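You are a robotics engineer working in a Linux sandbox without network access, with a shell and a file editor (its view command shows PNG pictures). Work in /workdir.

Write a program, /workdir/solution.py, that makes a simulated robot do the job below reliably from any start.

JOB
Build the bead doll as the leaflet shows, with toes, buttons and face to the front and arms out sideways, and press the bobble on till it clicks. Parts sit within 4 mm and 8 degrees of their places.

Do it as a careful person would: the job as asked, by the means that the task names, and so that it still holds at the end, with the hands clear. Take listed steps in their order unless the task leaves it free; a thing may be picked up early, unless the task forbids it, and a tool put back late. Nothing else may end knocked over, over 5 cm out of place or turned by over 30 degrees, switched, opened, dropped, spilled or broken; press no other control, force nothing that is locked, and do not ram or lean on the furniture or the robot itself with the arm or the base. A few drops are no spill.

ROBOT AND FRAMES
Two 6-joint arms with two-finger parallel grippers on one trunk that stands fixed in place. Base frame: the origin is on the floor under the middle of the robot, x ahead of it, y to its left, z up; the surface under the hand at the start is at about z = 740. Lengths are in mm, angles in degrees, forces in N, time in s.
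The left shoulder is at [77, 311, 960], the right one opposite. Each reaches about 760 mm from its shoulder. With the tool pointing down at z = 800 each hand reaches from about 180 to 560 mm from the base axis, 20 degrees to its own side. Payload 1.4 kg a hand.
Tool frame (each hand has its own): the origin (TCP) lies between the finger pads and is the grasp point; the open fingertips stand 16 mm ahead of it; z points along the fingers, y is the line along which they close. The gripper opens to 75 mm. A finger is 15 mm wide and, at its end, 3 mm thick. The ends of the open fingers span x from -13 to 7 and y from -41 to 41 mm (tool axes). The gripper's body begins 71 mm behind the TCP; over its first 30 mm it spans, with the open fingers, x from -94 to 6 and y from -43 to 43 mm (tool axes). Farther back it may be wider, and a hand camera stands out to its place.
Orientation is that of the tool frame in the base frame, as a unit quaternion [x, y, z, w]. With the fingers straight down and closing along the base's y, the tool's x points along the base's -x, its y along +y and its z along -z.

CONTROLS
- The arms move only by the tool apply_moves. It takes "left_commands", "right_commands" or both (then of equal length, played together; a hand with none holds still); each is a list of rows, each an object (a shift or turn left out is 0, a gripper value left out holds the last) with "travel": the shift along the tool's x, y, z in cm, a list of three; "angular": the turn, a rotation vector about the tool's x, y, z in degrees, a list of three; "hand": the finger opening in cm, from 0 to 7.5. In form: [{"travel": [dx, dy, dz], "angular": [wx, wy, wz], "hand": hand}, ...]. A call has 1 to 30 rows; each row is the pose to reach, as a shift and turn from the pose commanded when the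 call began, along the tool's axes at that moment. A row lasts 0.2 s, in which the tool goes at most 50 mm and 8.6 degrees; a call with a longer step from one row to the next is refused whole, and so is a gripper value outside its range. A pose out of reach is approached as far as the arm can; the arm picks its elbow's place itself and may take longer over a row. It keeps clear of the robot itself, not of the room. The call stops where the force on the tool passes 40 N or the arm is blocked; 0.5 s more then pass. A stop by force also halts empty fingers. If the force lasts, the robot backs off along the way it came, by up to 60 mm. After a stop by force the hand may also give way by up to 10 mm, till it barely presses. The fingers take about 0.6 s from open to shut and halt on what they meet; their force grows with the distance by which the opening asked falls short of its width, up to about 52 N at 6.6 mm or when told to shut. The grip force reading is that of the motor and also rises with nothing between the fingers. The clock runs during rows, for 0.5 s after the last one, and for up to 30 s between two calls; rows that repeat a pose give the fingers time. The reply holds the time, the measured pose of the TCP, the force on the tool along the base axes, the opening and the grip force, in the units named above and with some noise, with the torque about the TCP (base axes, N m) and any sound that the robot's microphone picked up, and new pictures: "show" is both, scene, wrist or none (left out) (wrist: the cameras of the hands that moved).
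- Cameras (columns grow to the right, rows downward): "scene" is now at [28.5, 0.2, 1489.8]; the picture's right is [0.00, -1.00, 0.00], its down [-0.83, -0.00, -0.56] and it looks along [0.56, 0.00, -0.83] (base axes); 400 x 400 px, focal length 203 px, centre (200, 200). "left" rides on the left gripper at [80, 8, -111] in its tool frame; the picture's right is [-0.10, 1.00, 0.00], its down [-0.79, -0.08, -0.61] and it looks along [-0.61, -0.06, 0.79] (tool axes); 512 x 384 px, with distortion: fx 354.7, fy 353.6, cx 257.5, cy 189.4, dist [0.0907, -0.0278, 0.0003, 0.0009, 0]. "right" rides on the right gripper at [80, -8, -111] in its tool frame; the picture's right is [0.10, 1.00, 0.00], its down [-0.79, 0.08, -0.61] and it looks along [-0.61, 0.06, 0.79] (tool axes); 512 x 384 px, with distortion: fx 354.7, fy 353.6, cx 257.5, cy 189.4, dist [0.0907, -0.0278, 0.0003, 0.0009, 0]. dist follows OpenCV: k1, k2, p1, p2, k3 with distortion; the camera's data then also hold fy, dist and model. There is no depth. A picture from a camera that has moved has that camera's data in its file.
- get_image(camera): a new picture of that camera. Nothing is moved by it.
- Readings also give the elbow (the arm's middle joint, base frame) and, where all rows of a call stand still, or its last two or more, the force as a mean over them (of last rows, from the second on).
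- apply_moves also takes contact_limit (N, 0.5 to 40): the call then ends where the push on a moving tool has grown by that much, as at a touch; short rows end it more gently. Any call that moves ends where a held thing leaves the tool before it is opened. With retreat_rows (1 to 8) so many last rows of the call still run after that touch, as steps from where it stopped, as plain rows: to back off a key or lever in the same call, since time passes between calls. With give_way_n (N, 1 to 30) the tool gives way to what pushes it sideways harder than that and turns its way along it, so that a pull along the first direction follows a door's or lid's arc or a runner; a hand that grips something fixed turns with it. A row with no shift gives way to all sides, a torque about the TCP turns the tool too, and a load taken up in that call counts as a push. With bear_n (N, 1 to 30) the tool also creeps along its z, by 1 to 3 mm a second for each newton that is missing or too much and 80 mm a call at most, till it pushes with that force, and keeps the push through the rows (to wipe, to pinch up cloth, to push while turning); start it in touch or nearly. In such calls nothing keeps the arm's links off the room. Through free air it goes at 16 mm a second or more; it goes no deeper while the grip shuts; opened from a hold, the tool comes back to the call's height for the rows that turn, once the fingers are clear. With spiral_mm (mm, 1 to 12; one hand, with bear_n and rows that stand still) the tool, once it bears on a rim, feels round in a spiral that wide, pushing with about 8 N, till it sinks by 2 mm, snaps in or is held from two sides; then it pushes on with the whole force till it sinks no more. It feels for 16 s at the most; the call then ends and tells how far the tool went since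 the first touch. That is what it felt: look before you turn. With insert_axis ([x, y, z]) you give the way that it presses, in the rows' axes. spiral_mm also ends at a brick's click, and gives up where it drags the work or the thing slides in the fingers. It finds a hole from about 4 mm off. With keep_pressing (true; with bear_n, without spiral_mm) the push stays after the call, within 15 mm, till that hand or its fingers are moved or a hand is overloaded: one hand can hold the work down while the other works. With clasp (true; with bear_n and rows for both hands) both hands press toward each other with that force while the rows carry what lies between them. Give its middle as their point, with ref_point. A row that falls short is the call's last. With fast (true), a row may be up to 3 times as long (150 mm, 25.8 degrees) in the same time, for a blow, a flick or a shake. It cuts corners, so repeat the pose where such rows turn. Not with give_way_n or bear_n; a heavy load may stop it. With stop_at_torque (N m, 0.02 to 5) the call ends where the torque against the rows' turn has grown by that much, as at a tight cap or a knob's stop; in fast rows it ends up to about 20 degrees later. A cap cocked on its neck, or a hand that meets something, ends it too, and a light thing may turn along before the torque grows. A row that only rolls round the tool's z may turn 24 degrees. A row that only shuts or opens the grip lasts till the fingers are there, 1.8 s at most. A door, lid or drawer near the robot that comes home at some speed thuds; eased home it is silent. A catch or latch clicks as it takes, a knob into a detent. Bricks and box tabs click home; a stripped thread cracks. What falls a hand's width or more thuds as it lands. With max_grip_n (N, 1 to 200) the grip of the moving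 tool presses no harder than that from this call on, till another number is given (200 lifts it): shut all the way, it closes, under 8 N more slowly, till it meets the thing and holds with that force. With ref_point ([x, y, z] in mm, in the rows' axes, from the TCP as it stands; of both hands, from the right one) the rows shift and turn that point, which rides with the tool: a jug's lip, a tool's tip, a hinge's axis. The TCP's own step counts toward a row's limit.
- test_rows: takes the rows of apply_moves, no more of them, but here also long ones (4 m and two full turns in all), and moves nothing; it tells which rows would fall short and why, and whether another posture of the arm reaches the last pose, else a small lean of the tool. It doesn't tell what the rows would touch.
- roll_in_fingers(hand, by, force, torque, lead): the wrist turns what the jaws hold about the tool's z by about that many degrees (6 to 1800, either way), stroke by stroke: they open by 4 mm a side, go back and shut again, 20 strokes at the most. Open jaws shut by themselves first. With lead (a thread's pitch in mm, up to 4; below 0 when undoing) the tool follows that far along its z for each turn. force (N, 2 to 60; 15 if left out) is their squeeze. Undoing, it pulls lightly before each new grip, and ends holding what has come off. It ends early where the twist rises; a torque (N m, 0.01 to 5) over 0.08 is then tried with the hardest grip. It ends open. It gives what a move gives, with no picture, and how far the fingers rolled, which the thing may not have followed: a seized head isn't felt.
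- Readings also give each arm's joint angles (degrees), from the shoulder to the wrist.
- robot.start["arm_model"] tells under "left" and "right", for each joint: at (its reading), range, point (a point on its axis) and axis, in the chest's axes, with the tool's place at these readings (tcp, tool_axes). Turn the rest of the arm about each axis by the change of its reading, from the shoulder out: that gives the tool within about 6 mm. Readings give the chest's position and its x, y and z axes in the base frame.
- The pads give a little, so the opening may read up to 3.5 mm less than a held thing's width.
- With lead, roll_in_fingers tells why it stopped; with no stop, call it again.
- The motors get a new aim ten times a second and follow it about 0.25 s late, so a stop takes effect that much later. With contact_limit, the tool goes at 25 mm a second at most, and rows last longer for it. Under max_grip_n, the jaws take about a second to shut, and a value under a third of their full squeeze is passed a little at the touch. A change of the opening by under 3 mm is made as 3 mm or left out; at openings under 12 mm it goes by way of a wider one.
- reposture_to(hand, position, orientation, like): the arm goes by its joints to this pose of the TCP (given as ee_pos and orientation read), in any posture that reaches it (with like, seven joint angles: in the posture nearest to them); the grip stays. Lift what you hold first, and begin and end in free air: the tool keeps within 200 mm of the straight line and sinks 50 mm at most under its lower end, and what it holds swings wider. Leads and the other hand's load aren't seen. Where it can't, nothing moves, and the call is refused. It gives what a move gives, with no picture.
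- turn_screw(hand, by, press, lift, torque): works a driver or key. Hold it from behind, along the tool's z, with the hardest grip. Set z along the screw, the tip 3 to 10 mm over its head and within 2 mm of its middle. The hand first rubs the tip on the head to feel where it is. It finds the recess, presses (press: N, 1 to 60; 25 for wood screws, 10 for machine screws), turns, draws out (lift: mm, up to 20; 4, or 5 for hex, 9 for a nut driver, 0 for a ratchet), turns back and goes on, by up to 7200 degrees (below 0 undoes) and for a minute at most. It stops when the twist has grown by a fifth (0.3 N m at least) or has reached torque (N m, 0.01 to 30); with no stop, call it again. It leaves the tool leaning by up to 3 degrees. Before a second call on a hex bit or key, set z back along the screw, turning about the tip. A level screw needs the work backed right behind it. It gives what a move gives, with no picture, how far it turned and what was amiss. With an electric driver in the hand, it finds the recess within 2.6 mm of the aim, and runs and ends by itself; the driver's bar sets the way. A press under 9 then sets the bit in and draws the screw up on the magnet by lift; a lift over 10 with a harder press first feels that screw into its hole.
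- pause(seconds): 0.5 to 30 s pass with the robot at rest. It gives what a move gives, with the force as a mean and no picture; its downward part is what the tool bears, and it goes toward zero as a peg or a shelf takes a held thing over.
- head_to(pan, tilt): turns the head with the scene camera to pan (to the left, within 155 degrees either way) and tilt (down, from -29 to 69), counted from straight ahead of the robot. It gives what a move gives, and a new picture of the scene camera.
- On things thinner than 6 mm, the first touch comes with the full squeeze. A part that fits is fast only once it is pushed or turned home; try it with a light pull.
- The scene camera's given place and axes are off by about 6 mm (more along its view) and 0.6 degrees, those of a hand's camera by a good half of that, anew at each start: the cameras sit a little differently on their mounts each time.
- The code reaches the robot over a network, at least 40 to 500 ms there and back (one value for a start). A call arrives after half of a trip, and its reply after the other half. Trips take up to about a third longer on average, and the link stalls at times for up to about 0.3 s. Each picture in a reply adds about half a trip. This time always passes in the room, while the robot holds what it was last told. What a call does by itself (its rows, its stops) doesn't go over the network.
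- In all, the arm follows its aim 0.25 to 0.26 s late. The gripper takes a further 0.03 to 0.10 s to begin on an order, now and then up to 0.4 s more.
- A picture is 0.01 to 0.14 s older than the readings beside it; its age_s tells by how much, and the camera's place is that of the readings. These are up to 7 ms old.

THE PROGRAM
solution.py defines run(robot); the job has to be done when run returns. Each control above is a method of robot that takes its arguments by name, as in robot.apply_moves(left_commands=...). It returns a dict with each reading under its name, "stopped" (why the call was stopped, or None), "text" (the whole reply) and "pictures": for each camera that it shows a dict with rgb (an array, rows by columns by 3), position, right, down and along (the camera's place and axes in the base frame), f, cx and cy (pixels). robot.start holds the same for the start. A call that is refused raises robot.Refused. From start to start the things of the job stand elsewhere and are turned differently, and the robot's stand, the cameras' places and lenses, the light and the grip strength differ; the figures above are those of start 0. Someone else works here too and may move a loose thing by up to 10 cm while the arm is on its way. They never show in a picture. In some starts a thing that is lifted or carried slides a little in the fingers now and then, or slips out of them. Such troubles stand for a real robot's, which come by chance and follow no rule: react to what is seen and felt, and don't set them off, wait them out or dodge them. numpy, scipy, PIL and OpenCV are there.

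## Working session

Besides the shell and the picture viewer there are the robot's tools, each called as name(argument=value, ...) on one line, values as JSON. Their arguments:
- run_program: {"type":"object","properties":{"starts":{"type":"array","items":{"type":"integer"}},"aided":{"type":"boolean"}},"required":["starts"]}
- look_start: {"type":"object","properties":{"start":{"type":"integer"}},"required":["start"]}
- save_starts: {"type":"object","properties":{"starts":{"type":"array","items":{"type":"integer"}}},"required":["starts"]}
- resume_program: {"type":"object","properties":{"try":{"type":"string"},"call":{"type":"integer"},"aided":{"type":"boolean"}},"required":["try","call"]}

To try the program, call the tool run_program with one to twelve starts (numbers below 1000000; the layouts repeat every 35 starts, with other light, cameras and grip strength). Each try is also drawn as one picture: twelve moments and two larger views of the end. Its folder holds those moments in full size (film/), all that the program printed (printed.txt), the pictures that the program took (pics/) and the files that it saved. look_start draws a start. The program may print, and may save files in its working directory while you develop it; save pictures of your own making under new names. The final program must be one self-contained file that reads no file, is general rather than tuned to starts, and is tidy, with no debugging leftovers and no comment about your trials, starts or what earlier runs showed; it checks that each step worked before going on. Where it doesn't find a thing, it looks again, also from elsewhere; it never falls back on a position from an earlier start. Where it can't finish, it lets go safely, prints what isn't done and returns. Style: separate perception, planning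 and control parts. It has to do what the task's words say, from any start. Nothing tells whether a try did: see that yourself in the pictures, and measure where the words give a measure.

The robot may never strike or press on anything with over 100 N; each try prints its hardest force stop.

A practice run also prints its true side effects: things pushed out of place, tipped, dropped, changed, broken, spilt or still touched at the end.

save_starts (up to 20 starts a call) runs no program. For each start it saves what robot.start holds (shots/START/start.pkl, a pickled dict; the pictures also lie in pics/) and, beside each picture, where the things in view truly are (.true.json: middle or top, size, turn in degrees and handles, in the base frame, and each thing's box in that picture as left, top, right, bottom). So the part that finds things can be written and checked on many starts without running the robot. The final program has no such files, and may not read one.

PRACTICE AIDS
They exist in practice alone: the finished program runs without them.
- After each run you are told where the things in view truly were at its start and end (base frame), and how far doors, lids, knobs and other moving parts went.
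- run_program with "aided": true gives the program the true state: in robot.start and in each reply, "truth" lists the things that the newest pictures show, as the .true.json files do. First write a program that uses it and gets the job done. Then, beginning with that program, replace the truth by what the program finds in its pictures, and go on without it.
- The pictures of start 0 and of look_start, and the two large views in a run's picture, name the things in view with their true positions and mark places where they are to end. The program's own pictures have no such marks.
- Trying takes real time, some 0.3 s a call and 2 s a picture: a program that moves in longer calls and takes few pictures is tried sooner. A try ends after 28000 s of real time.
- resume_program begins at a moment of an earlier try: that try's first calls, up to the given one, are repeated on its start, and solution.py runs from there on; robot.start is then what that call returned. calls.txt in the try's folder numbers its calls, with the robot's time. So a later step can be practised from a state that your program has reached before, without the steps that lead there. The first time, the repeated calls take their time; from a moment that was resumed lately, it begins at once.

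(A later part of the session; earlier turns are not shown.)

run_program(starts=[25,7,9,31,33,3,23,14,16,28], aided=true)

```text
start 25: the program ran to its end; ended at 2181 s after 1202 calls; force stops 0; side effects: bd arm rest on the floor; picture: runs/027_start25/film.png
truly, at the start (base frame, mm): doll plinth middle [536.0, 96.0, 783.0], turned -60.0 degrees; doll shoe middle [716.0, 272.0, 747.0], turned 34.0 degrees; striped doll stocking middle [367.0, 80.0, 758.0], turned 128.0 degrees; doll shoe middle [420.0, -67.0, 747.0], turned -38.0 degrees; doll skirt middle [635.0, 194.0, 827.0], turned -117.0 degrees; doll flounce middle [461.0, 201.0, 747.0], turned 23.0 degrees; doll sash middle [426.0, 140.0, 744.0], turned 140.0 degrees; doll bodice middle [511.0, -149.0, 758.0], turned 144.0 degrees; doll arm middle [688.0, 18.0, 780.0], turned -104.0 degrees; doll arm middle [705.0, 83.0, 780.0], turned 75.0 degrees; doll ruff middle [454.0, 309.0, 744.0], turned -67.0 degrees; doll head middle [452.0, -1.0, 756.0], turned -97.0 degrees; doll wig middle [562.0, 245.0, 757.0], turned 34.0 degrees; doll hat middle [567.0, -65.0, 748.0], turned 67.0 degrees; hat bobble middle [325.0, -122.0, 749.0], turned -119.0 degrees
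truly, at the end (base frame, mm): doll plinth middle [536.0, 96.0, 783.0], turned -60.0 degrees; doll skirt middle [537.0, 96.0, 894.0], turned -61.0 degrees; doll flounce middle [537.0, 96.0, 854.0], turned 73.0 degrees; doll bodice middle [537.0, 96.0, 888.0], turned -55.0 degrees; doll arm middle [555.0, 68.0, 879.0], turned -63.0 degrees; doll arm middle [519.0, 124.0, 879.0], turned 115.0 degrees; doll ruff middle [537.0, 96.0, 910.0], turned -134.0 degrees; doll head middle [536.0, 95.0, 931.0], turned -60.0 degrees; doll wig middle [537.0, 96.0, 937.0], turned -63.0 degrees; doll hat middle [536.0, 95.0, 962.0], turned 47.0 degrees; hat bobble middle [537.0, 96.0, 981.0], turned -71.0 degrees
truly, parts that move: pink kit box right lid wing turns from 90 (shut) to 0 (open) degrees: 0 at the start, 0 to 0 on the way, 0 at the end; pink kit box lid turns from 90 (shut) to 0 (open) degrees: 0 at the start, 0 to 0 on the way, 0 at the end; pink kit box lid flap turns from 90 (shut) to 0 (open) degrees: 0 at the start, 0 to 0 on the way, 0 at the end
undone []

start 7: the program ran to its end; ended at 2075 s after 1109 calls; force stops 0; side effects: none; picture: runs/027_start7/film.png
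truly, at the start (base frame, mm): doll plinth middle [463.0, 126.0, 783.0], turned -54.0 degrees; doll shoe middle [307.0, -22.0, 747.0], turned 64.0 degrees; striped doll stocking middle [353.0, -112.0, 758.0], turned -52.0 degrees; doll shoe middle [398.0, -56.0, 747.0], turned 49.0 degrees; striped doll stocking middle [349.0, 263.0, 758.0], turned -64.0 degrees; doll skirt middle [454.0, 255.0, 827.0], turned -13.0 degrees; doll flounce middle [510.0, -26.0, 747.0], turned -48.0 degrees; doll sash middle [332.0, 135.0, 744.0], turned -102.0 degrees; doll bodice middle [426.0, 12.0, 758.0], turned 5.0 degrees; doll arm middle [501.0, -11.0, 753.0], turned -67.0 degrees; doll arm middle [559.0, 219.0, 780.0], turned 119.0 degrees; doll ruff middle [193.0, 178.0, 744.0], turned -71.0 degrees; doll head middle [425.0, 344.0, 756.0], turned -68.0 degrees; doll wig middle [334.0, 67.0, 757.0], turned -15.0 degrees; doll hat middle [613.0, 19.0, 748.0], turned -26.0 degrees; hat bobble middle [501.0, -114.0, 749.0], turned 97.0 degrees
truly, at the end (base frame, mm): doll plinth middle [463.0, 126.0, 783.0], turned -54.0 degrees; doll skirt middle [463.0, 125.0, 894.0], turned -55.0 degrees; doll flounce middle [463.0, 125.0, 854.0], turned -35.0 degrees; doll sash middle [464.0, 125.0, 866.0], turned -48.0 degrees; doll bodice middle [464.0, 125.0, 888.0], turned -56.0 degrees; doll arm middle [483.0, 98.0, 879.0], turned -50.0 degrees; doll arm middle [445.0, 153.0, 879.0], turned 124.0 degrees; doll ruff middle [463.0, 125.0, 910.0], turned -14.0 degrees; doll head middle [463.0, 125.0, 931.0], turned -54.0 degrees; doll wig middle [463.0, 126.0, 937.0], turned -55.0 degrees; doll hat middle [463.0, 125.0, 962.0], turned -57.0 degrees; hat bobble middle [463.0, 125.0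, 981.0], turned 103.0 degrees; pink kit box right lid wing middle [240.0, 493.0, 741.0], turned to 0.0 degrees (shut 90.0, open 0.0); pink kit box right back ear middle [173.0, 567.0, 741.0], turned to 0.0 degrees (shut 90.0, open 0.0); pink kit box lid middle [311.0, 548.0, 741.0], turned to 0.0 degrees (shut 90.0, open 0.0); pink kit box lid flap middle [364.0, 475.0, 741.0], turned to 0.0 degrees (shut 90.0, open 0.0)
truly, parts that move: pink kit box right lid wing turns from 90 (shut) to 0 (open) degrees: 0 at the start, 0 to 0 on the way, 0 at the end; pink kit box lid turns from 90 (shut) to 0 (open) degrees: 0 at the start, 0 to 0 on the way, 0 at the end; pink kit box right back ear turns from 90 (shut) to 0 (open) degrees: 0 at the start, 0 to 0 on the way, 0 at the end; pink kit box lid flap turns from 90 (shut) to 0 (open) degrees: 0 at the start, 0 to 0 on the way, 0 at the end; pink kit box back wall turns from 90 (shut) to 0 (open) degrees: -0 at the start, -0 to -0 on the way, -0 at the end; pink kit box left lid wing turns from 90 (shut) to 0 (open) degrees: 0 at the start, 0 to 0 on the way, 0 at the end; pink kit box right side turns from 90 (shut) to 0 (open) degrees: -0 at the start, -0 to -0 on the way, -0 at the end; pink kit box right front ear turns from 90 (shut) to 0 (open) degrees: -0 at the start, -0 to -0 on the way, -0 at the end
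undone []

start 9: the program ran to its end; ended at 1869 s after 1044 calls; force stops 0; side effects: none; picture: runs/027_start9/film.png
truly, at the start (base frame, mm): doll plinth middle [463.0, 26.0, 783.0], turned -56.0 degrees; doll shoe middle [236.0, 71.0, 747.0], turned 13.0 degrees; striped doll stocking middle [585.0, -117.0, 758.0], turned -108.0 degrees; doll shoe middle [323.0, 46.0, 747.0], turned 66.0 degrees; striped doll stocking middle [264.0, -59.0, 758.0], turned 140.0 degrees; doll skirt middle [445.0, 157.0, 827.0], turned -78.0 degrees; doll flounce middle [510.0, -119.0, 747.0], turned -75.0 degrees; doll sash middle [495.0, 269.0, 744.0], turned -89.0 degrees; doll bodice middle [405.0, -206.0, 758.0], turned 106.0 degrees; doll arm middle [561.0, -50.0, 748.0], turned -106.0 degrees; doll arm middle [563.0, 114.0, 780.0], turned 125.0 degrees; doll ruff middle [324.0, 174.0, 744.0], turned -156.0 degrees; doll head middle [337.0, -76.0, 756.0], turned 73.0 degrees; doll wig middle [392.0, 261.0, 757.0], turned -69.0 degrees; doll hat middle [444.0, -296.0, 748.0], turned 45.0 degrees; hat bobble middle [514.0, -234.0, 749.0], turned 120.0 degrees
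truly, at the end (base frame, mm): doll plinth middle [463.0, 26.0, 783.0], turned -56.0 degrees; doll skirt middle [463.0, 26.0, 894.0], turned -56.0 degrees; doll flounce middle [462.0, 26.0, 854.0], turned -23.0 degrees; doll bodice middle [463.0, 27.0, 888.0], turned -56.0 degrees; doll arm middle [445.0, 55.0, 879.0], turned 122.0 degrees; doll ruff middle [463.0, 26.0, 910.0], turned -128.0 degrees; doll head middle [463.0, 26.0, 931.0], turned -56.0 degrees; doll wig middle [464.0, 26.0, 937.0], turned -57.0 degrees; doll hat middle [463.0, 26.0, 962.0], turned 89.0 degrees; hat bobble middle [463.0, 26.0, 981.0], turned -176.0 degrees; pink kit box back wall middle [255.0, 525.0, 741.0], turned to -0.0 degrees (shut 90.0, open 0.0); pink kit box right lid wing middle [240.0, 393.0, 741.0], turned to 0.0 degrees (shut 90.0, open 0.0); pink kit box lid middle [311.0, 448.0, 741.0], turned to 0.0 degrees (shut 90.0, open 0.0); pink kit box middle [196.0, 606.0, 741.0], turned -144.0 degrees; pink kit box left lid wing middle [385.0, 499.0, 741.0], turned to 0.0 degrees (shut 90.0, open 0.0); pink kit box left back ear middle [335.0, 584.0, 741.0], turned to 0.0 degrees (shut 90.0, open 0.0)
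truly, parts that move: pink kit box lid flap turns from 90 (shut) to 0 (open) degrees: 0 at the start, 0 to 0 on the way, 0 at the end; pink kit box back wall turns from 90 (shut) to 0 (open) degrees: -0 at the start, -0 to -0 on the way, -0 at the end; pink kit box right lid wing turns from 90 (shut) to 0 (open) degrees: 0 at the start, 0 to 0 on the way, 0 at the end; pink kit box lid turns from 90 (shut) to 0 (open) degrees: 0 at the start, 0 to 0 on the way, 0 at the end; pink kit box right back ear turns from 90 (shut) to 0 (open) degrees: 0 at the start, 0 to 0 on the way, 0 at the end; pink kit box right side turns from 90 (shut) to 0 (open) degrees: -0 at the start, -0 to -0 on the way, -0 at the end; pink kit box left lid wing turns from 90 (shut) to 0 (open) degrees: 0 at the start, 0 to 0 on the way, 0 at the end; pink kit box left back ear turns from 90 (shut) to 0 (open) degrees: 0 at the start, 0 to 0 on the way, 0 at the end
undone []

start 31: the program ran to its end; ended at 5229 s after 2577 calls; force stops 0; side effects: bd arm0 on the floor; bd arm1 on the floor; picture: runs/027_start31/film.png
truly, at the start (base frame, mm): doll plinth middle [459.0, 75.0, 783.0], turned -55.0 degrees; doll shoe middle [395.0, 340.0, 747.0], turned 83.0 degrees; striped doll stocking middle [249.0, 39.0, 758.0], turned -31.0 degrees; doll shoe middle [432.0, -76.0, 747.0], turned -49.0 degrees; striped doll stocking middle [268.0, -32.0, 758.0], turned -105.0 degrees; doll skirt middle [272.0, 132.0, 827.0], turned -157.0 degrees; doll flounce middle [567.0, 9.0, 747.0], turned -54.0 degrees; doll sash middle [253.0, 224.0, 744.0], turned 142.0 degrees; doll bodice middle [380.0, -182.0, 758.0], turned -177.0 degrees; doll arm middle [570.0, -22.0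, 748.0], turned -51.0 degrees; doll arm middle [471.0, 210.0, 780.0], turned 146.0 degrees; doll ruff middle [335.0, 336.0, 744.0], turned -174.0 degrees; doll head middle [327.0, -6.0, 756.0], turned -53.0 degrees; doll wig middle [320.0, 245.0, 757.0], turned 171.0 degrees; doll hat middle [577.0, -92.0, 748.0], turned -159.0 degrees; hat bobble middle [468.0, -134.0, 749.0], turned 150.0 degrees
truly, at the end (base frame, mm): doll plinth middle [463.0, 77.0, 783.0], turned -59.0 degrees; doll skirt middle [463.0, 78.0, 894.0], turned 120.0 degrees; doll flounce middle [464.0, 78.0, 854.0], turned -26.0 degrees; doll bodice middle [260.0, 159.0, 755.0], turned -49.0 degrees; doll ruff middle [463.0, 77.0, 875.0], turned 74.0 degrees; doll head middle [327.0, -6.0, 756.0], turned -53.0 degrees; doll wig middle [320.0, 245.0, 757.0], turned 171.0 degrees; doll hat middle [277.0, 66.0, 748.0], turned -59.0 degrees; pink kit box right lid wing middle [239.0, 443.0, 741.0], turned to 0.0 degrees (shut 90.0, open 0.0); pink kit box right back ear middle [173.0, 517.0, 741.0], turned to 0.0 degrees (shut 90.0, open 0.0); pink kit box lid middle [310.0, 498.0, 741.0], turned to 0.0 degrees (shut 90.0, open 0.0); pink kit box back wall middle [254.0, 575.0, 741.0], turned to -0.0 degrees (shut 90.0, open 0.0); pink kit box lid flap middle [363.0, 425.0, 741.0], turned to 0.0 degrees (shut 90.0, open 0.0); pink kit box left lid wing middle [385.0, 549.0, 741.0], turned to 0.0 degrees (shut 90.0, open 0.0); pink kit box middle [195.0, 656.0, 741.0], turned -144.0 degrees; pink kit box left back ear middle [335.0, 634.0, 741.0], turned to 0.0 degrees (shut 90.0, open 0.0)
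truly, parts that move: pink kit box right lid wing turns from 90 (shut) to 0 (open) degrees: 0 at the start, 0 to 0 on the way, 0 at the end; pink kit box lid flap turns from 90 (shut) to 0 (open) degrees: 0 at the start, 0 to 0 on the way, 0 at the end; pink kit box lid turns from 90 (shut) to 0 (open) degrees: 0 at the start, 0 to 0 on the way, 0 at the end; pink kit box right back ear turns from 90 (shut) to 0 (open) degrees: 0 at the start, 0 to 0 on the way, 0 at the end; pink kit box back wall turns from 90 (shut) to 0 (open) degrees: -0 at the start, -0 to -0 on the way, -0 at the end; pink kit box left lid wing turns from 90 (shut) to 0 (open) degrees: 0 at the start, 0 to 0 on the way, 0 at the end; pink kit box right side turns from 90 (shut) to 0 (open) degrees: -0 at the start, -0 to -0 on the way, -0 at the end; pink kit box left back ear turns from 90 (shut) to 0 (open) degrees: 0 at the start, 0 to 0 on the way, 0 at the end
Giving up: no way was found to move the ruff.
undone ['bodice', 'arm', 'ruff', 'head', 'wig', 'hat', 'bobble']

start 33: the program ran to its end; ended at 1017 s after 443 calls; force stops 0; side effects: none; picture: runs/027_start33/film.png
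truly, at the start (base frame, mm): doll plinth middle [363.0, 176.0, 783.0], turned -54.0 degrees; doll shoe middle [294.0, -82.0, 747.0], turned 9.0 degrees; doll shoe middle [205.0, 66.0, 747.0], turned 43.0 degrees; doll skirt middle [176.0, 360.0, 827.0], turned 2.0 degrees; doll flounce middle [467.0, 109.0, 747.0], turned -54.0 degrees; doll bodice middle [419.0, 21.0, 758.0], turned -141.0 degrees; doll arm middle [470.0, 118.0, 762.0], turned -6.0 degrees; doll arm middle [451.0, 292.0, 780.0], turned 111.0 degrees; doll ruff middle [198.0, 190.0, 744.0], turned -99.0 degrees; doll head middle [338.0, 28.0, 756.0], turned 56.0 degrees; doll wig middle [314.0, 336.0, 757.0], turned -92.0 degrees; doll hat middle [552.0, 83.0, 748.0], turned -55.0 degrees; hat bobble middle [278.0, 3.0, 749.0], turned 136.0 degrees; arm rest middle [463.0, 260.0, 773.0], turned -69.0 degrees; bead doll leaflet middle [629.0, 369.0, 873.0], turned -54.0 degrees; pink kit box lid flap middle [264.0, 525.0, 741.0], turned to 0.0 degrees (shut 90.0, open 0.0)
truly, at the end (base frame, mm): doll plinth middle [363.0, 176.0, 783.0], turned -54.0 degrees; doll skirt middle [176.0, 360.0, 827.0], turned 2.0 degrees; doll flounce middle [467.0, 109.0, 747.0], turned -54.0 degrees; doll sash middle [282.0, 441.0, 744.0], turned -102.0 degrees; doll bodice middle [419.0, 21.0, 758.0], turned -141.0 degrees; doll ruff middle [198.0, 190.0, 744.0], turned -99.0 degrees; doll head middle [338.0, 28.0, 756.0], turned 56.0 degrees; doll wig middle [314.0, 336.0, 757.0], turned -92.0 degrees; doll hat middle [552.0, 83.0, 748.0], turned -55.0 degrees; pink kit box lid flap middle [264.0, 525.0, 741.0], turned to 0.0 degrees (shut 90.0, open 0.0); pink kit box right lid wing middle [140.0, 543.0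, 741.0], turned to 0.0 degrees (shut 90.0, open 0.0); pink kit box lid middle [211.0, 598.0, 741.0], turned to 0.0 degrees (shut 90.0, open 0.0); pink kit box left lid wing middle [285.0, 649.0, 741.0], turned to 0.0 degrees (shut 90.0, open 0.0); pink kit box right back ear middle [73.0, 617.0, 741.0], turned to 0.0 degrees (shut 90.0, open 0.0); pink kit box back wall middle [155.0, 675.0, 741.0], turned to -0.0 degrees (shut 90.0, open 0.0); pink kit box left back ear middle [235.0, 734.0, 741.0], turned to 0.0 degrees (shut 90.0, open 0.0)
truly, parts that move: pink kit box lid flap turns from 90 (shut) to 0 (open) degrees: 0 at the start, 0 to 0 on the way, 0 at the end; pink kit box right lid wing turns from 90 (shut) to 0 (open) degrees: 0 at the start, 0 to 0 on the way, 0 at the end; pink kit box lid turns from 90 (shut) to 0 (open) degrees: 0 at the start, 0 to 0 on the way, 0 at the end; pink kit box left lid wing turns from 90 (shut) to 0 (open) degrees: 0 at the start, 0 to 0 on the way, 0 at the end; pink kit box right back ear turns from 90 (shut) to 0 (open) degrees: 0 at the start, 0 to 0 on the way, 0 at the end; pink kit box back wall turns from 90 (shut) to 0 (open) degrees: -0 at the start, -0 to -0 on the way, -0 at the end; pink kit box left back ear turns from 90 (shut) to 0 (open) degrees: 0 at the start, 0 to 0 on the way, 0 at the end
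Giving up: the skirt is not as it was.
undone ['skirt', 'flounce', 'sash', 'bodice', 'arm', 'ruff', 'head', 'wig', 'hat', 'bobble']

start 3: the program ran to its end; ended at 2614 s after 1369 calls; force stops 0; side effects: none; picture: runs/027_start3/film.png
truly, at the start (base frame, mm): doll plinth middle [516.0, 79.0, 783.0], turned -100.0 degrees; doll shoe middle [627.0, 149.0, 747.0], turned -98.0 degrees; striped doll stocking middle [607.0, 206.0, 758.0], turned -151.0 degrees; doll shoe middle [373.0, 51.0, 747.0], turned -161.0 degrees; striped doll stocking middle [311.0, 202.0, 758.0], turned 77.0 degrees; doll skirt middle [683.0, 222.0, 827.0], turned -159.0 degrees; doll flounce middle [311.0, -88.0, 747.0], turned -122.0 degrees; doll sash middle [540.0, 255.0, 744.0], turned 93.0 degrees; doll bodice middle [290.0, 24.0, 758.0], turned 52.0 degrees; doll arm middle [634.0, -80.0, 780.0], turned -74.0 degrees; doll arm middle [615.0, -16.0, 780.0], turned 106.0 degrees; doll ruff middle [460.0, 206.0, 744.0], turned -70.0 degrees; doll head middle [322.0, 106.0, 756.0], turned 61.0 degrees; doll wig middle [511.0, 368.0, 757.0], turned 125.0 degrees; doll hat middle [445.0, -114.0, 748.0], turned -126.0 degrees; hat bobble middle [429.0, -40.0, 749.0], turned 35.0 degrees
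truly, at the end (base frame, mm): doll plinth middle [516.0, 79.0, 783.0], turned -100.0 degrees; doll skirt middle [517.0, 79.0, 894.0], turned -100.0 degrees; doll flounce middle [516.0, 78.0, 854.0], turned -93.0 degrees; doll sash middle [516.0, 78.0, 866.0], turned 113.0 degrees; doll bodice middle [516.0, 78.0, 888.0], turned -98.0 degrees; doll arm middle [521.0, 111.0, 879.0], turned 82.0 degrees; doll arm middle [511.0, 45.0, 879.0], turned -103.0 degrees; doll ruff middle [517.0, 78.0, 910.0], turned -76.0 degrees; doll head middle [516.0, 78.0, 931.0], turned -101.0 degrees; doll wig middle [517.0, 78.0, 937.0], turned -101.0 degrees; doll hat middle [517.0, 79.0, 962.0], turned -63.0 degrees; hat bobble middle [517.0, 79.0, 981.0], turned 51.0 degrees
truly, parts that move: pink kit box right lid wing turns from 90 (shut) to 0 (open) degrees: 0 at the start, 0 to 0 on the way, 0 at the end; pink kit box lid flap turns from 90 (shut) to 0 (open) degrees: 0 at the start, 0 to 0 on the way, 0 at the end; pink kit box lid turns from 90 (shut) to 0 (open) degrees: 0 at the start, 0 to 0 on the way, 0 at the end; pink kit box left lid wing turns from 90 (shut) to 0 (open) degrees: 0 at the start, 0 to 0 on the way, 0 at the end; pink kit box right back ear turns from 90 (shut) to 0 (open) degrees: 0 at the start, 0 to 0 on the way, 0 at the end; pink kit box back wall turns from 90 (shut) to 0 (open) degrees: -0 at the start, -0 to -0 on the way, -0 at the end
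undone []

start 23: the program ran to its end; ended at 1333 s after 664 calls; force stops 0; side effects: none; picture: runs/027_start23/film.png
truly, at the start (base frame, mm): doll plinth middle [430.0, -6.0, 783.0], turned 165.0 degrees; doll shoe middle [503.0, 79.0, 747.0], turned -175.0 degrees; striped doll stocking middle [290.0, -190.0, 758.0], turned 171.0 degrees; doll shoe middle [491.0, 221.0, 747.0], turned -127.0 degrees; striped doll stocking middle [401.0, 144.0, 758.0], turned 2.0 degrees; doll skirt middle [374.0, 288.0, 827.0], turned -86.0 degrees; doll flounce middle [549.0, -112.0, 747.0], turned -99.0 degrees; doll sash middle [372.0, 92.0, 744.0], turned 42.0 degrees; doll bodice middle [303.0, -100.0, 758.0], turned -84.0 degrees; doll arm middle [626.0, 19.0, 780.0], turned -98.0 degrees; doll arm middle [635.0, 85.0, 780.0], turned 82.0 degrees; doll ruff middle [634.0, 232.0, 744.0], turned 118.0 degrees; doll head middle [316.0, 58.0, 756.0], turned 93.0 degrees; doll wig middle [553.0, 171.0, 757.0], turned 30.0 degrees; doll hat middle [471.0, -176.0, 748.0], turned -99.0 degrees; hat bobble middle [371.0, -144.0, 749.0], turned 15.0 degrees
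truly, at the end (base frame, mm): doll plinth middle [430.0, -6.0, 783.0], turned 165.0 degrees; doll skirt middle [430.0, -6.0, 894.0], turned 165.0 degrees; doll flounce middle [430.0, -6.0, 854.0], turned -103.0 degrees; doll bodice middle [431.0, -6.0, 889.0], turned -15.0 degrees; doll arm middle [702.0, -43.0, 748.0], turned 4.0 degrees; doll ruff middle [634.0, 232.0, 744.0], turned 118.0 degrees; doll head middle [316.0, 58.0, 756.0], turned 93.0 degrees; doll wig middle [553.0, 171.0, 757.0], turned 30.0 degrees; doll hat middle [471.0, -176.0, 748.0], turned -99.0 degrees
truly, parts that move: pink kit box right lid wing turns from 90 (shut) to 0 (open) degrees: 0 at the start, 0 to 0 on the way, 0 at the end; pink kit box lid flap turns from 90 (shut) to 0 (open) degrees: 0 at the start, 0 to 0 on the way, 0 at the end; pink kit box lid turns from 90 (shut) to 0 (open) degrees: 0 at the start, 0 to 0 on the way, 0 at the end; pink kit box right back ear turns from 90 (shut) to 0 (open) degrees: 0 at the start, 0 to 0 on the way, 0 at the end; pink kit box left lid wing turns from 90 (shut) to 0 (open) degrees: 0 at the start, 0 to 0 on the way, 0 at the end
Giving up: no way was found to move the arm.
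undone ['arm', 'ruff', 'head', 'wig', 'hat', 'bobble']

start 14: the program ran to its end; ended at 444 s after 226 calls; force stops 0; side effects: none; picture: runs/027_start14/film.png
truly, at the start (base frame, mm): doll plinth middle [501.0, 29.0, 783.0], turned -102.0 degrees; doll shoe middle [453.0, 255.0, 747.0], turned 109.0 degrees; striped doll stocking middle [441.0, -115.0, 758.0], turned -107.0 degrees; doll shoe middle [311.0, -5.0, 747.0], turned -124.0 degrees; doll skirt middle [644.0, 131.0, 827.0], turned -52.0 degrees; doll flounce middle [301.0, -95.0, 747.0], turned 39.0 degrees; doll sash middle [323.0, 128.0, 744.0], turned -20.0 degrees; doll bodice middle [412.0, 117.0, 758.0], turned 80.0 degrees; doll arm middle [609.0, -109.0, 780.0], turned -117.0 degrees; doll arm middle [639.0, -49.0, 780.0], turned 63.0 degrees; doll ruff middle [541.0, 250.0, 744.0], turned -143.0 degrees; doll head middle [475.0, 188.0, 756.0], turned 89.0 degrees; doll wig middle [611.0, 291.0, 757.0], turned 174.0 degrees; doll hat middle [530.0, -194.0, 748.0], turned -114.0 degrees; hat bobble middle [342.0, -171.0, 749.0], turned -78.0 degrees; arm rest middle [624.0, -79.0, 773.0], turned -117.0 degrees
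truly, at the end (base frame, mm): doll plinth middle [501.0, 29.0, 783.0], turned -102.0 degrees; doll shoe middle [495.0, 46.0, 763.0], turned -102.0 degrees; striped doll stocking middle [497.0, 15.0, 789.0], turned -128.0 degrees; doll shoe middle [489.0, 17.0, 763.0], turned -105.0 degrees; doll skirt middle [644.0, 131.0, 827.0], turned -52.0 degrees; doll flounce middle [301.0, -95.0, 747.0], turned 39.0 degrees; doll sash middle [323.0, 128.0, 744.0], turned -20.0 degrees; doll bodice middle [412.0, 117.0, 758.0], turned 80.0 degrees; doll arm middle [609.0, -109.0, 780.0], turned -117.0 degrees; doll arm middle [639.0, -49.0, 780.0], turned 63.0 degrees; doll ruff middle [541.0, 250.0, 744.0], turned -143.0 degrees; doll head middle [475.0, 188.0, 756.0], turned 89.0 degrees; doll wig middle [611.0, 291.0, 757.0], turned 174.0 degrees; doll hat middle [530.0, -194.0, 748.0], turned -114.0 degrees; hat bobble middle [342.0, -171.0, 749.0], turned -78.0 degrees
truly, parts that move: pink kit box right lid wing turns from 90 (shut) to 0 (open) degrees: 0 at the start, 0 to 0 on the way, 0 at the end; pink kit box lid flap turns from 90 (shut) to 0 (open) degrees: 0 at the start, 0 to 0 on the way, 0 at the end
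Giving up: no way was found to move the stocking.
undone ['stocking', 'skirt', 'flounce', 'sash', 'bodice', 'arm', 'ruff', 'head', 'wig', 'hat', 'bobble']

start 16: the program ran to its end; ended at 2878 s after 1099 calls; force stops 0; side effects: none; picture: runs/027_start16/film.png
truly, at the start (base frame, mm): doll plinth middle [413.0, 126.0, 783.0], turned -54.0 degrees; doll shoe middle [431.0, 17.0, 747.0], turned -99.0 degrees; striped doll stocking middle [305.0, 195.0, 758.0], turned 84.0 degrees; doll shoe middle [428.0, -147.0, 747.0], turned -145.0 degrees; doll skirt middle [412.0, 297.0, 827.0], turned 62.0 degrees; doll flounce middle [356.0, -98.0, 747.0], turned 0.0 degrees; doll bodice middle [487.0, -94.0, 758.0], turned 81.0 degrees; doll arm middle [566.0, 119.0, 780.0], turned -52.0 degrees; doll arm middle [525.0, 172.0, 780.0], turned 127.0 degrees; doll head middle [301.0, 119.0, 756.0], turned -54.0 degrees; doll wig middle [384.0, 421.0, 757.0], turned 162.0 degrees; doll hat middle [565.0, -3.0, 748.0], turned -45.0 degrees; hat bobble middle [297.0, -52.0, 749.0], turned 83.0 degrees; arm rest middle [546.0, 146.0, 773.0], turned -53.0 degrees; pink kit box lid flap middle [313.0, 475.0, 741.0], turned to 0.0 degrees (shut 90.0, open 0.0); bead doll leaflet middle [679.0, 319.0, 873.0], turned -54.0 degrees
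truly, at the end (base frame, mm): doll plinth middle [413.0, 126.0, 783.0], turned -54.0 degrees; doll skirt middle [413.0, 127.0, 894.0], turned 126.0 degrees; doll flounce middle [412.0, 127.0, 854.0], turned -21.0 degrees; doll bodice middle [412.0, 127.0, 889.0], turned -54.0 degrees; doll head middle [301.0, 119.0, 756.0], turned -54.0 degrees; doll wig middle [384.0, 421.0, 757.0], turned 162.0 degrees; doll hat middle [565.0, -3.0, 748.0], turned -45.0 degrees; pink kit box right lid wing middle [189.0, 493.0, 741.0], turned to 0.0 degrees (shut 90.0, open 0.0); pink kit box lid flap middle [313.0, 475.0, 741.0], turned to 0.0 degrees (shut 90.0, open 0.0); pink kit box lid middle [260.0, 548.0, 741.0], turned to 0.0 degrees (shut 90.0, open 0.0); pink kit box back wall middle [204.0, 625.0, 741.0], turned to -0.0 degrees (shut 90.0, open 0.0); pink kit box left lid wing middle [335.0, 599.0, 741.0], turned to 0.0 degrees (shut 90.0, open 0.0); pink kit box left back ear middle [285.0, 684.0, 741.0], turned to 0.0 degrees (shut 90.0, open 0.0); pink kit box right side middle [64.0, 647.0, 741.0], turned to -0.0 degrees (shut 90.0, open 0.0); hair yarn card middle [328.0, 756.0, 749.0], turned -51.0 degrees
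truly, parts that move: pink kit box lid flap turns from 90 (shut) to 0 (open) degrees: 0 at the start, 0 to 0 on the way, 0 at the end; pink kit box lid turns from 90 (shut) to 0 (open) degrees: 0 at the start, 0 to 0 on the way, 0 at the end; pink kit box right back ear turns from 90 (shut) to 0 (open) degrees: 0 at the start, 0 to 0 on the way, 0 at the end; pink kit box right lid wing turns from 90 (shut) to 0 (open) degrees: 0 at the start, 0 to 0 on the way, 0 at the end; pink kit box back wall turns from 90 (shut) to 0 (open) degrees: -0 at the start, -0 to -0 on the way, -0 at the end; pink kit box left lid wing turns from 90 (shut) to 0 (open) degrees: 0 at the start, 0 to 0 on the way, 0 at the end; pink kit box right side turns from 90 (shut) to 0 (open) degrees: -0 at the start, -0 to -0 on the way, -0 at the end; pink kit box left side turns from 90 (shut) to 0 (open) degrees: -0 at the start, -0 to -0 on the way, -0 at the end
Giving up: the ruff is not as it was.
undone ['ruff', 'head', 'wig', 'hat', 'bobble']

start 28: the program ran to its end; ended at 2157 s after 1187 calls; force stops 0; side effects: none; picture: runs/027_start28/film.png
truly, at the start (base frame, mm): doll plinth middle [484.0, 85.0, 783.0], turned -39.0 degrees; striped doll stocking middle [535.0, -9.0, 758.0], turned -65.0 degrees; doll shoe middle [417.0, -39.0, 747.0], turned 91.0 degrees; striped doll stocking middle [274.0, -166.0, 758.0], turned -17.0 degrees; doll skirt middle [370.0, 160.0, 827.0], turned 129.0 degrees; doll flounce middle [378.0, -217.0, 747.0], turned -116.0 degrees; doll sash middle [444.0, 204.0, 744.0], turned -149.0 degrees; doll bodice middle [374.0, -107.0, 758.0], turned -107.0 degrees; doll arm middle [596.0, -88.0, 780.0], turned -135.0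 degrees; doll arm middle [643.0, -41.0, 780.0], turned 45.0 degrees; doll ruff middle [310.0, -49.0, 744.0], turned 78.0 degrees; doll head middle [635.0, 84.0, 756.0], turned -142.0 degrees; doll wig middle [609.0, 171.0, 757.0], turned 80.0 degrees; doll hat middle [558.0, -193.0, 748.0], turned -114.0 degrees; hat bobble middle [483.0, -59.0, 749.0], turned 146.0 degrees; arm rest middle [620.0, -64.0, 773.0], turned -135.0 degrees
truly, at the end (base frame, mm): doll plinth middle [484.0, 85.0, 783.0], turned -39.0 degrees; doll skirt middle [485.0, 85.0, 894.0], turned 141.0 degrees; doll flounce middle [484.0, 85.0, 854.0], turned -90.0 degrees; doll arm middle [458.0, 105.0, 879.0], turned 141.0 degrees; doll wig middle [485.0, 85.0, 937.0], turned -40.0 degrees; doll hat middle [485.0, 85.0, 962.0], turned -63.0 degrees; hat bobble middle [485.0, 85.0, 981.0], turned 167.0 degrees
truly, parts that move: pink kit box right lid wing turns from 90 (shut) to 0 (open) degrees: 0 at the start, 0 to 0 on the way, 0 at the end; pink kit box lid flap turns from 90 (shut) to 0 (open) degrees: 0 at the start, 0 to 0 on the way, 0 at the end; pink kit box lid turns from 90 (shut) to 0 (open) degrees: 0 at the start, 0 to 0 on the way, 0 at the end; pink kit box right back ear turns from 90 (shut) to 0 (open) degrees: 0 at the start, 0 to 0 on the way, 0 at the end; pink kit box left lid wing turns from 90 (shut) to 0 (open) degrees: 0 at the start, 0 to 0 on the way, 0 at the end; pink kit box back wall turns from 90 (shut) to 0 (open) degrees: -0 at the start, -0 to -0 on the way, -0 at the end
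undone []
```

```bash
cd /workdir; tail -5 w/mon.txt; ls runs | tail -5; ls runs/027 | head -40; wc -l src/*.py; cat w/lg.sh
```

```text
bash: line 234: setsid: command not found
027_start3
027_start31
027_start33
027_start7
027_start9
   174 src/control.py
   241 src/doll.py
   171 src/geometry.py
   151 src/hands.py
   407 src/job.py
   500 src/planning.py
   354 src/scene.py
   222 src/shapes.py
   226 src/vision.py
   248 src/world.py
  2694 total
#!/bin/bash
# usage: lg.sh run pattern
grep -v ' look \|^ ' /workdir/runs/$1/log.txt | grep -E "${2:-.}" | sed 's/ | w[0-9][^|]*//; s/ | plinth[^|]*//; s/  */ /g; s/\[ /[/g; s/\. / /g; s/\.\]/]/g; s/ ]/]/g' | cut -c1-${3:-170}ls: cannot access 'runs/027': No such file or directory
```

```bash
cd /workdir; ps aux | grep mon.sh | head -3; for s in 25 14 33 16; do echo "#### $s"; bash w/lg.sh 027_start$s '=====|trouble|END|search|held up|pressed|handed|wiggle' 200 | tail -30; done
```

```text
agent     6382  0.0  0.0   4320  2668 ?        S    17:55   0:00 grep mon.sh
#### 25
[627] trouble the arm is not as it was
[631] ===== arm cpu 134 wall 1406 pics 147 mem 264
[705] ===== arm cpu 142 wall 1539 pics 160 mem 264
[720] trouble the arm is not as it was
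[724] ===== arm cpu 144 wall 1568 pics 164 mem 264
[724] search {'arm': 1} [array([702.7, 77.8, 788])]
[731] ===== arm cpu 146 wall 1583 pics 166 mem 264
[743] trouble the arm is not as it was
[746] ===== arm cpu 148 wall 1609 pics 170 mem 264
[746] search {'arm': 1} [array([702.8, 77.6, 787.9])]
[753] ===== arm cpu 150 wall 1626 pics 172 mem 264
[772] trouble the arm is not as it was
[775] ===== arm cpu 153 wall 1659 pics 176 mem 264
[775] search {'arm': 1} [array([702.8, 77.4, 787.9])]
[782] ===== arm cpu 155 wall 1675 pics 178 mem 264
[800] trouble the arm is not as it was
[803] ===== arm cpu 158 wall 1708 pics 182 mem 264
[803] search {'arm': 1} [array([702.9, 77.4, 787.9])]
[810] ===== arm cpu 160 wall 1723 pics 184 mem 264
[835] trouble the left hand is held up
[841] trouble the left hand is held up
[893] ===== ruff cpu 169 wall 1891 pics 197 mem 264
[943] ===== head cpu 175 wall 2017 pics 210 mem 264
[1012] ===== wig cpu 182 wall 2145 pics 224 mem 264
[1063] search {'rest': 1} [array([694.1, 44.3, 744.7])]
[1077] ===== hat cpu 196 wall 2303 pics 242 mem 264
[1128] ===== bobble cpu 202 wall 2421 pics 255 mem 264
[1188] pressed bobble est [533.8 92.2 972.1] y48.7 t0.5 | true [537 95 974] y-71 t1
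[1197] ===== None cpu 209 wall 2625 pics 271 mem 264
[1202] END cpu 210 wall 2637 pics 273
#### 14
[34] ===== shoe cpu 29 wall 179 pics 14 mem 265
[79] trouble the right arm was stopped: out of reach
[106] held up shoe est [504.4 46.1 795.9] y-101.9 t0.6 | true [504.3 44 815] y-102 t1
[116] trouble the right arm was stopped: out of reach
[172] ===== stocking cpu 44 wall 453 pics 39 mem 265
[224] trouble no way was found to move the stocking
[224] trouble no way was found to move the stocking
[224] trouble no way was found to move the stocking
[224] trouble no way was found to move the stocking
[224] trouble no way was found to move the stocking
[224] trouble no way was found to move the stocking
[224] trouble no way was found to move the stocking
[224] trouble no way was found to move the stocking
[224] trouble no way was found to move the stocking
[224] trouble no way was found to move the stocking
[224] trouble no way was found to move the stocking
[224] trouble no way was found to move the stocking
[224] trouble no way was found to move the stocking
[226] END cpu 93 wall 591 pics 52
#### 33
[37] trouble the left arm was stopped: out of reach
[148] trouble the right arm was stopped: out of reach
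[148] ===== stocking cpu 52 wall 487 pics 38 mem 267
[256] ===== skirt cpu 72 wall 670 pics 64 mem 268
[262] trouble the skirt is not as it was
[263] search {'skirt': 1} [array([172 , 359.1, 760])]
[280] trouble the skirt is not as it was
[281] search {'skirt': 1} [array([171.9, 359.3, 760])]
[294] trouble the skirt is not as it was
[295] search {'skirt': 1} [array([171.8, 359.5, 760])]
[310] trouble the skirt is not as it was
[312] search {'skirt': 1} [array([171.8, 359.6, 759.9])]
[326] trouble the skirt is not as it was
[327] search {'skirt': 1} [array([171.7, 359.6, 759.9])]
[340] trouble the skirt is not as it was
[341] search {'skirt': 1} [array([171.7, 359.7, 760])]
[356] trouble the skirt is not as it was
[358] search {'skirt': 1} [array([171.7, 359.7, 760])]
[371] trouble the skirt is not as it was
[372] search {'skirt': 1} [array([171.7, 359.7, 760])]
[384] trouble the skirt is not as it was
[385] search {'skirt': 1} [array([171.7, 359.7, 760])]
[397] trouble the skirt is not as it was
[398] search {'skirt': 1} [array([171.6, 359.7, 760])]
[410] trouble the skirt is not as it was
[411] search {'skirt': 1} [array([171.6, 359.7, 760])]
[422] trouble the skirt is not as it was
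[423] search {'skirt': 1} [array([171.6, 359.7, 760])]
[438] trouble the skirt is not as it was
[443] END cpu 133 wall 1090 pics 118
#### 16
[876] ===== arm cpu 193 wall 2297 pics 196 mem 267
[876] ===== arm cpu 193 wall 2297 pics 196 mem 267
[923] handed over arm est [346.9 -96.5 903.8] y61.9 t72.1 | true [363.0, -87.0, 903.0] y77 t71
[950] ===== ruff cpu 207 wall 2504 pics 215 mem 267
[953] trouble the ruff is not as it was
[954] search {'ruff': 1} [array([177.3, 212.6, 743.6])]
[965] trouble the ruff is not as it was
[966] search {'ruff': 1} [array([177.3, 212.6, 743.6])]
[977] trouble the ruff is not as it was
[978] search {'ruff': 1} [array([177.3, 212.7, 743.6])]
[989] trouble the ruff is not as it was
[990] search {'ruff': 1} [array([177.3, 212.7, 743.6])]
[1001] trouble the ruff is not as it was
[1002] search {'ruff': 1} [array([177.3, 212.7, 743.6])]
[1013] trouble the ruff is not as it was
[1014] search {'ruff': 1} [array([177.3, 212.7, 743.6])]
[1025] trouble the ruff is not as it was
[1026] search {'ruff': 1} [array([177.3, 212.7, 743.6])]
[1037] trouble the ruff is not as it was
[1038] search {'ruff': 1} [array([177.3, 212.7, 743.6])]
[1048] trouble the ruff is not as it was
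[1049] search {'ruff': 1} [array([177.3, 212.7, 743.6])]
[1060] trouble the ruff is not as it was
[1061] search {'ruff': 1} [array([177.3, 212.8, 743.6])]
[1072] trouble the ruff is not as it was
[1073] search {'ruff': 1} [array([177.3, 212.8, 743.6])]
[1084] trouble the ruff is not as it was
[1085] search {'ruff': 1} [array([177.3, 212.8, 743.6])]
[1096] trouble the ruff is not as it was
[1099] END cpu 255 wall 2908 pics 252
```

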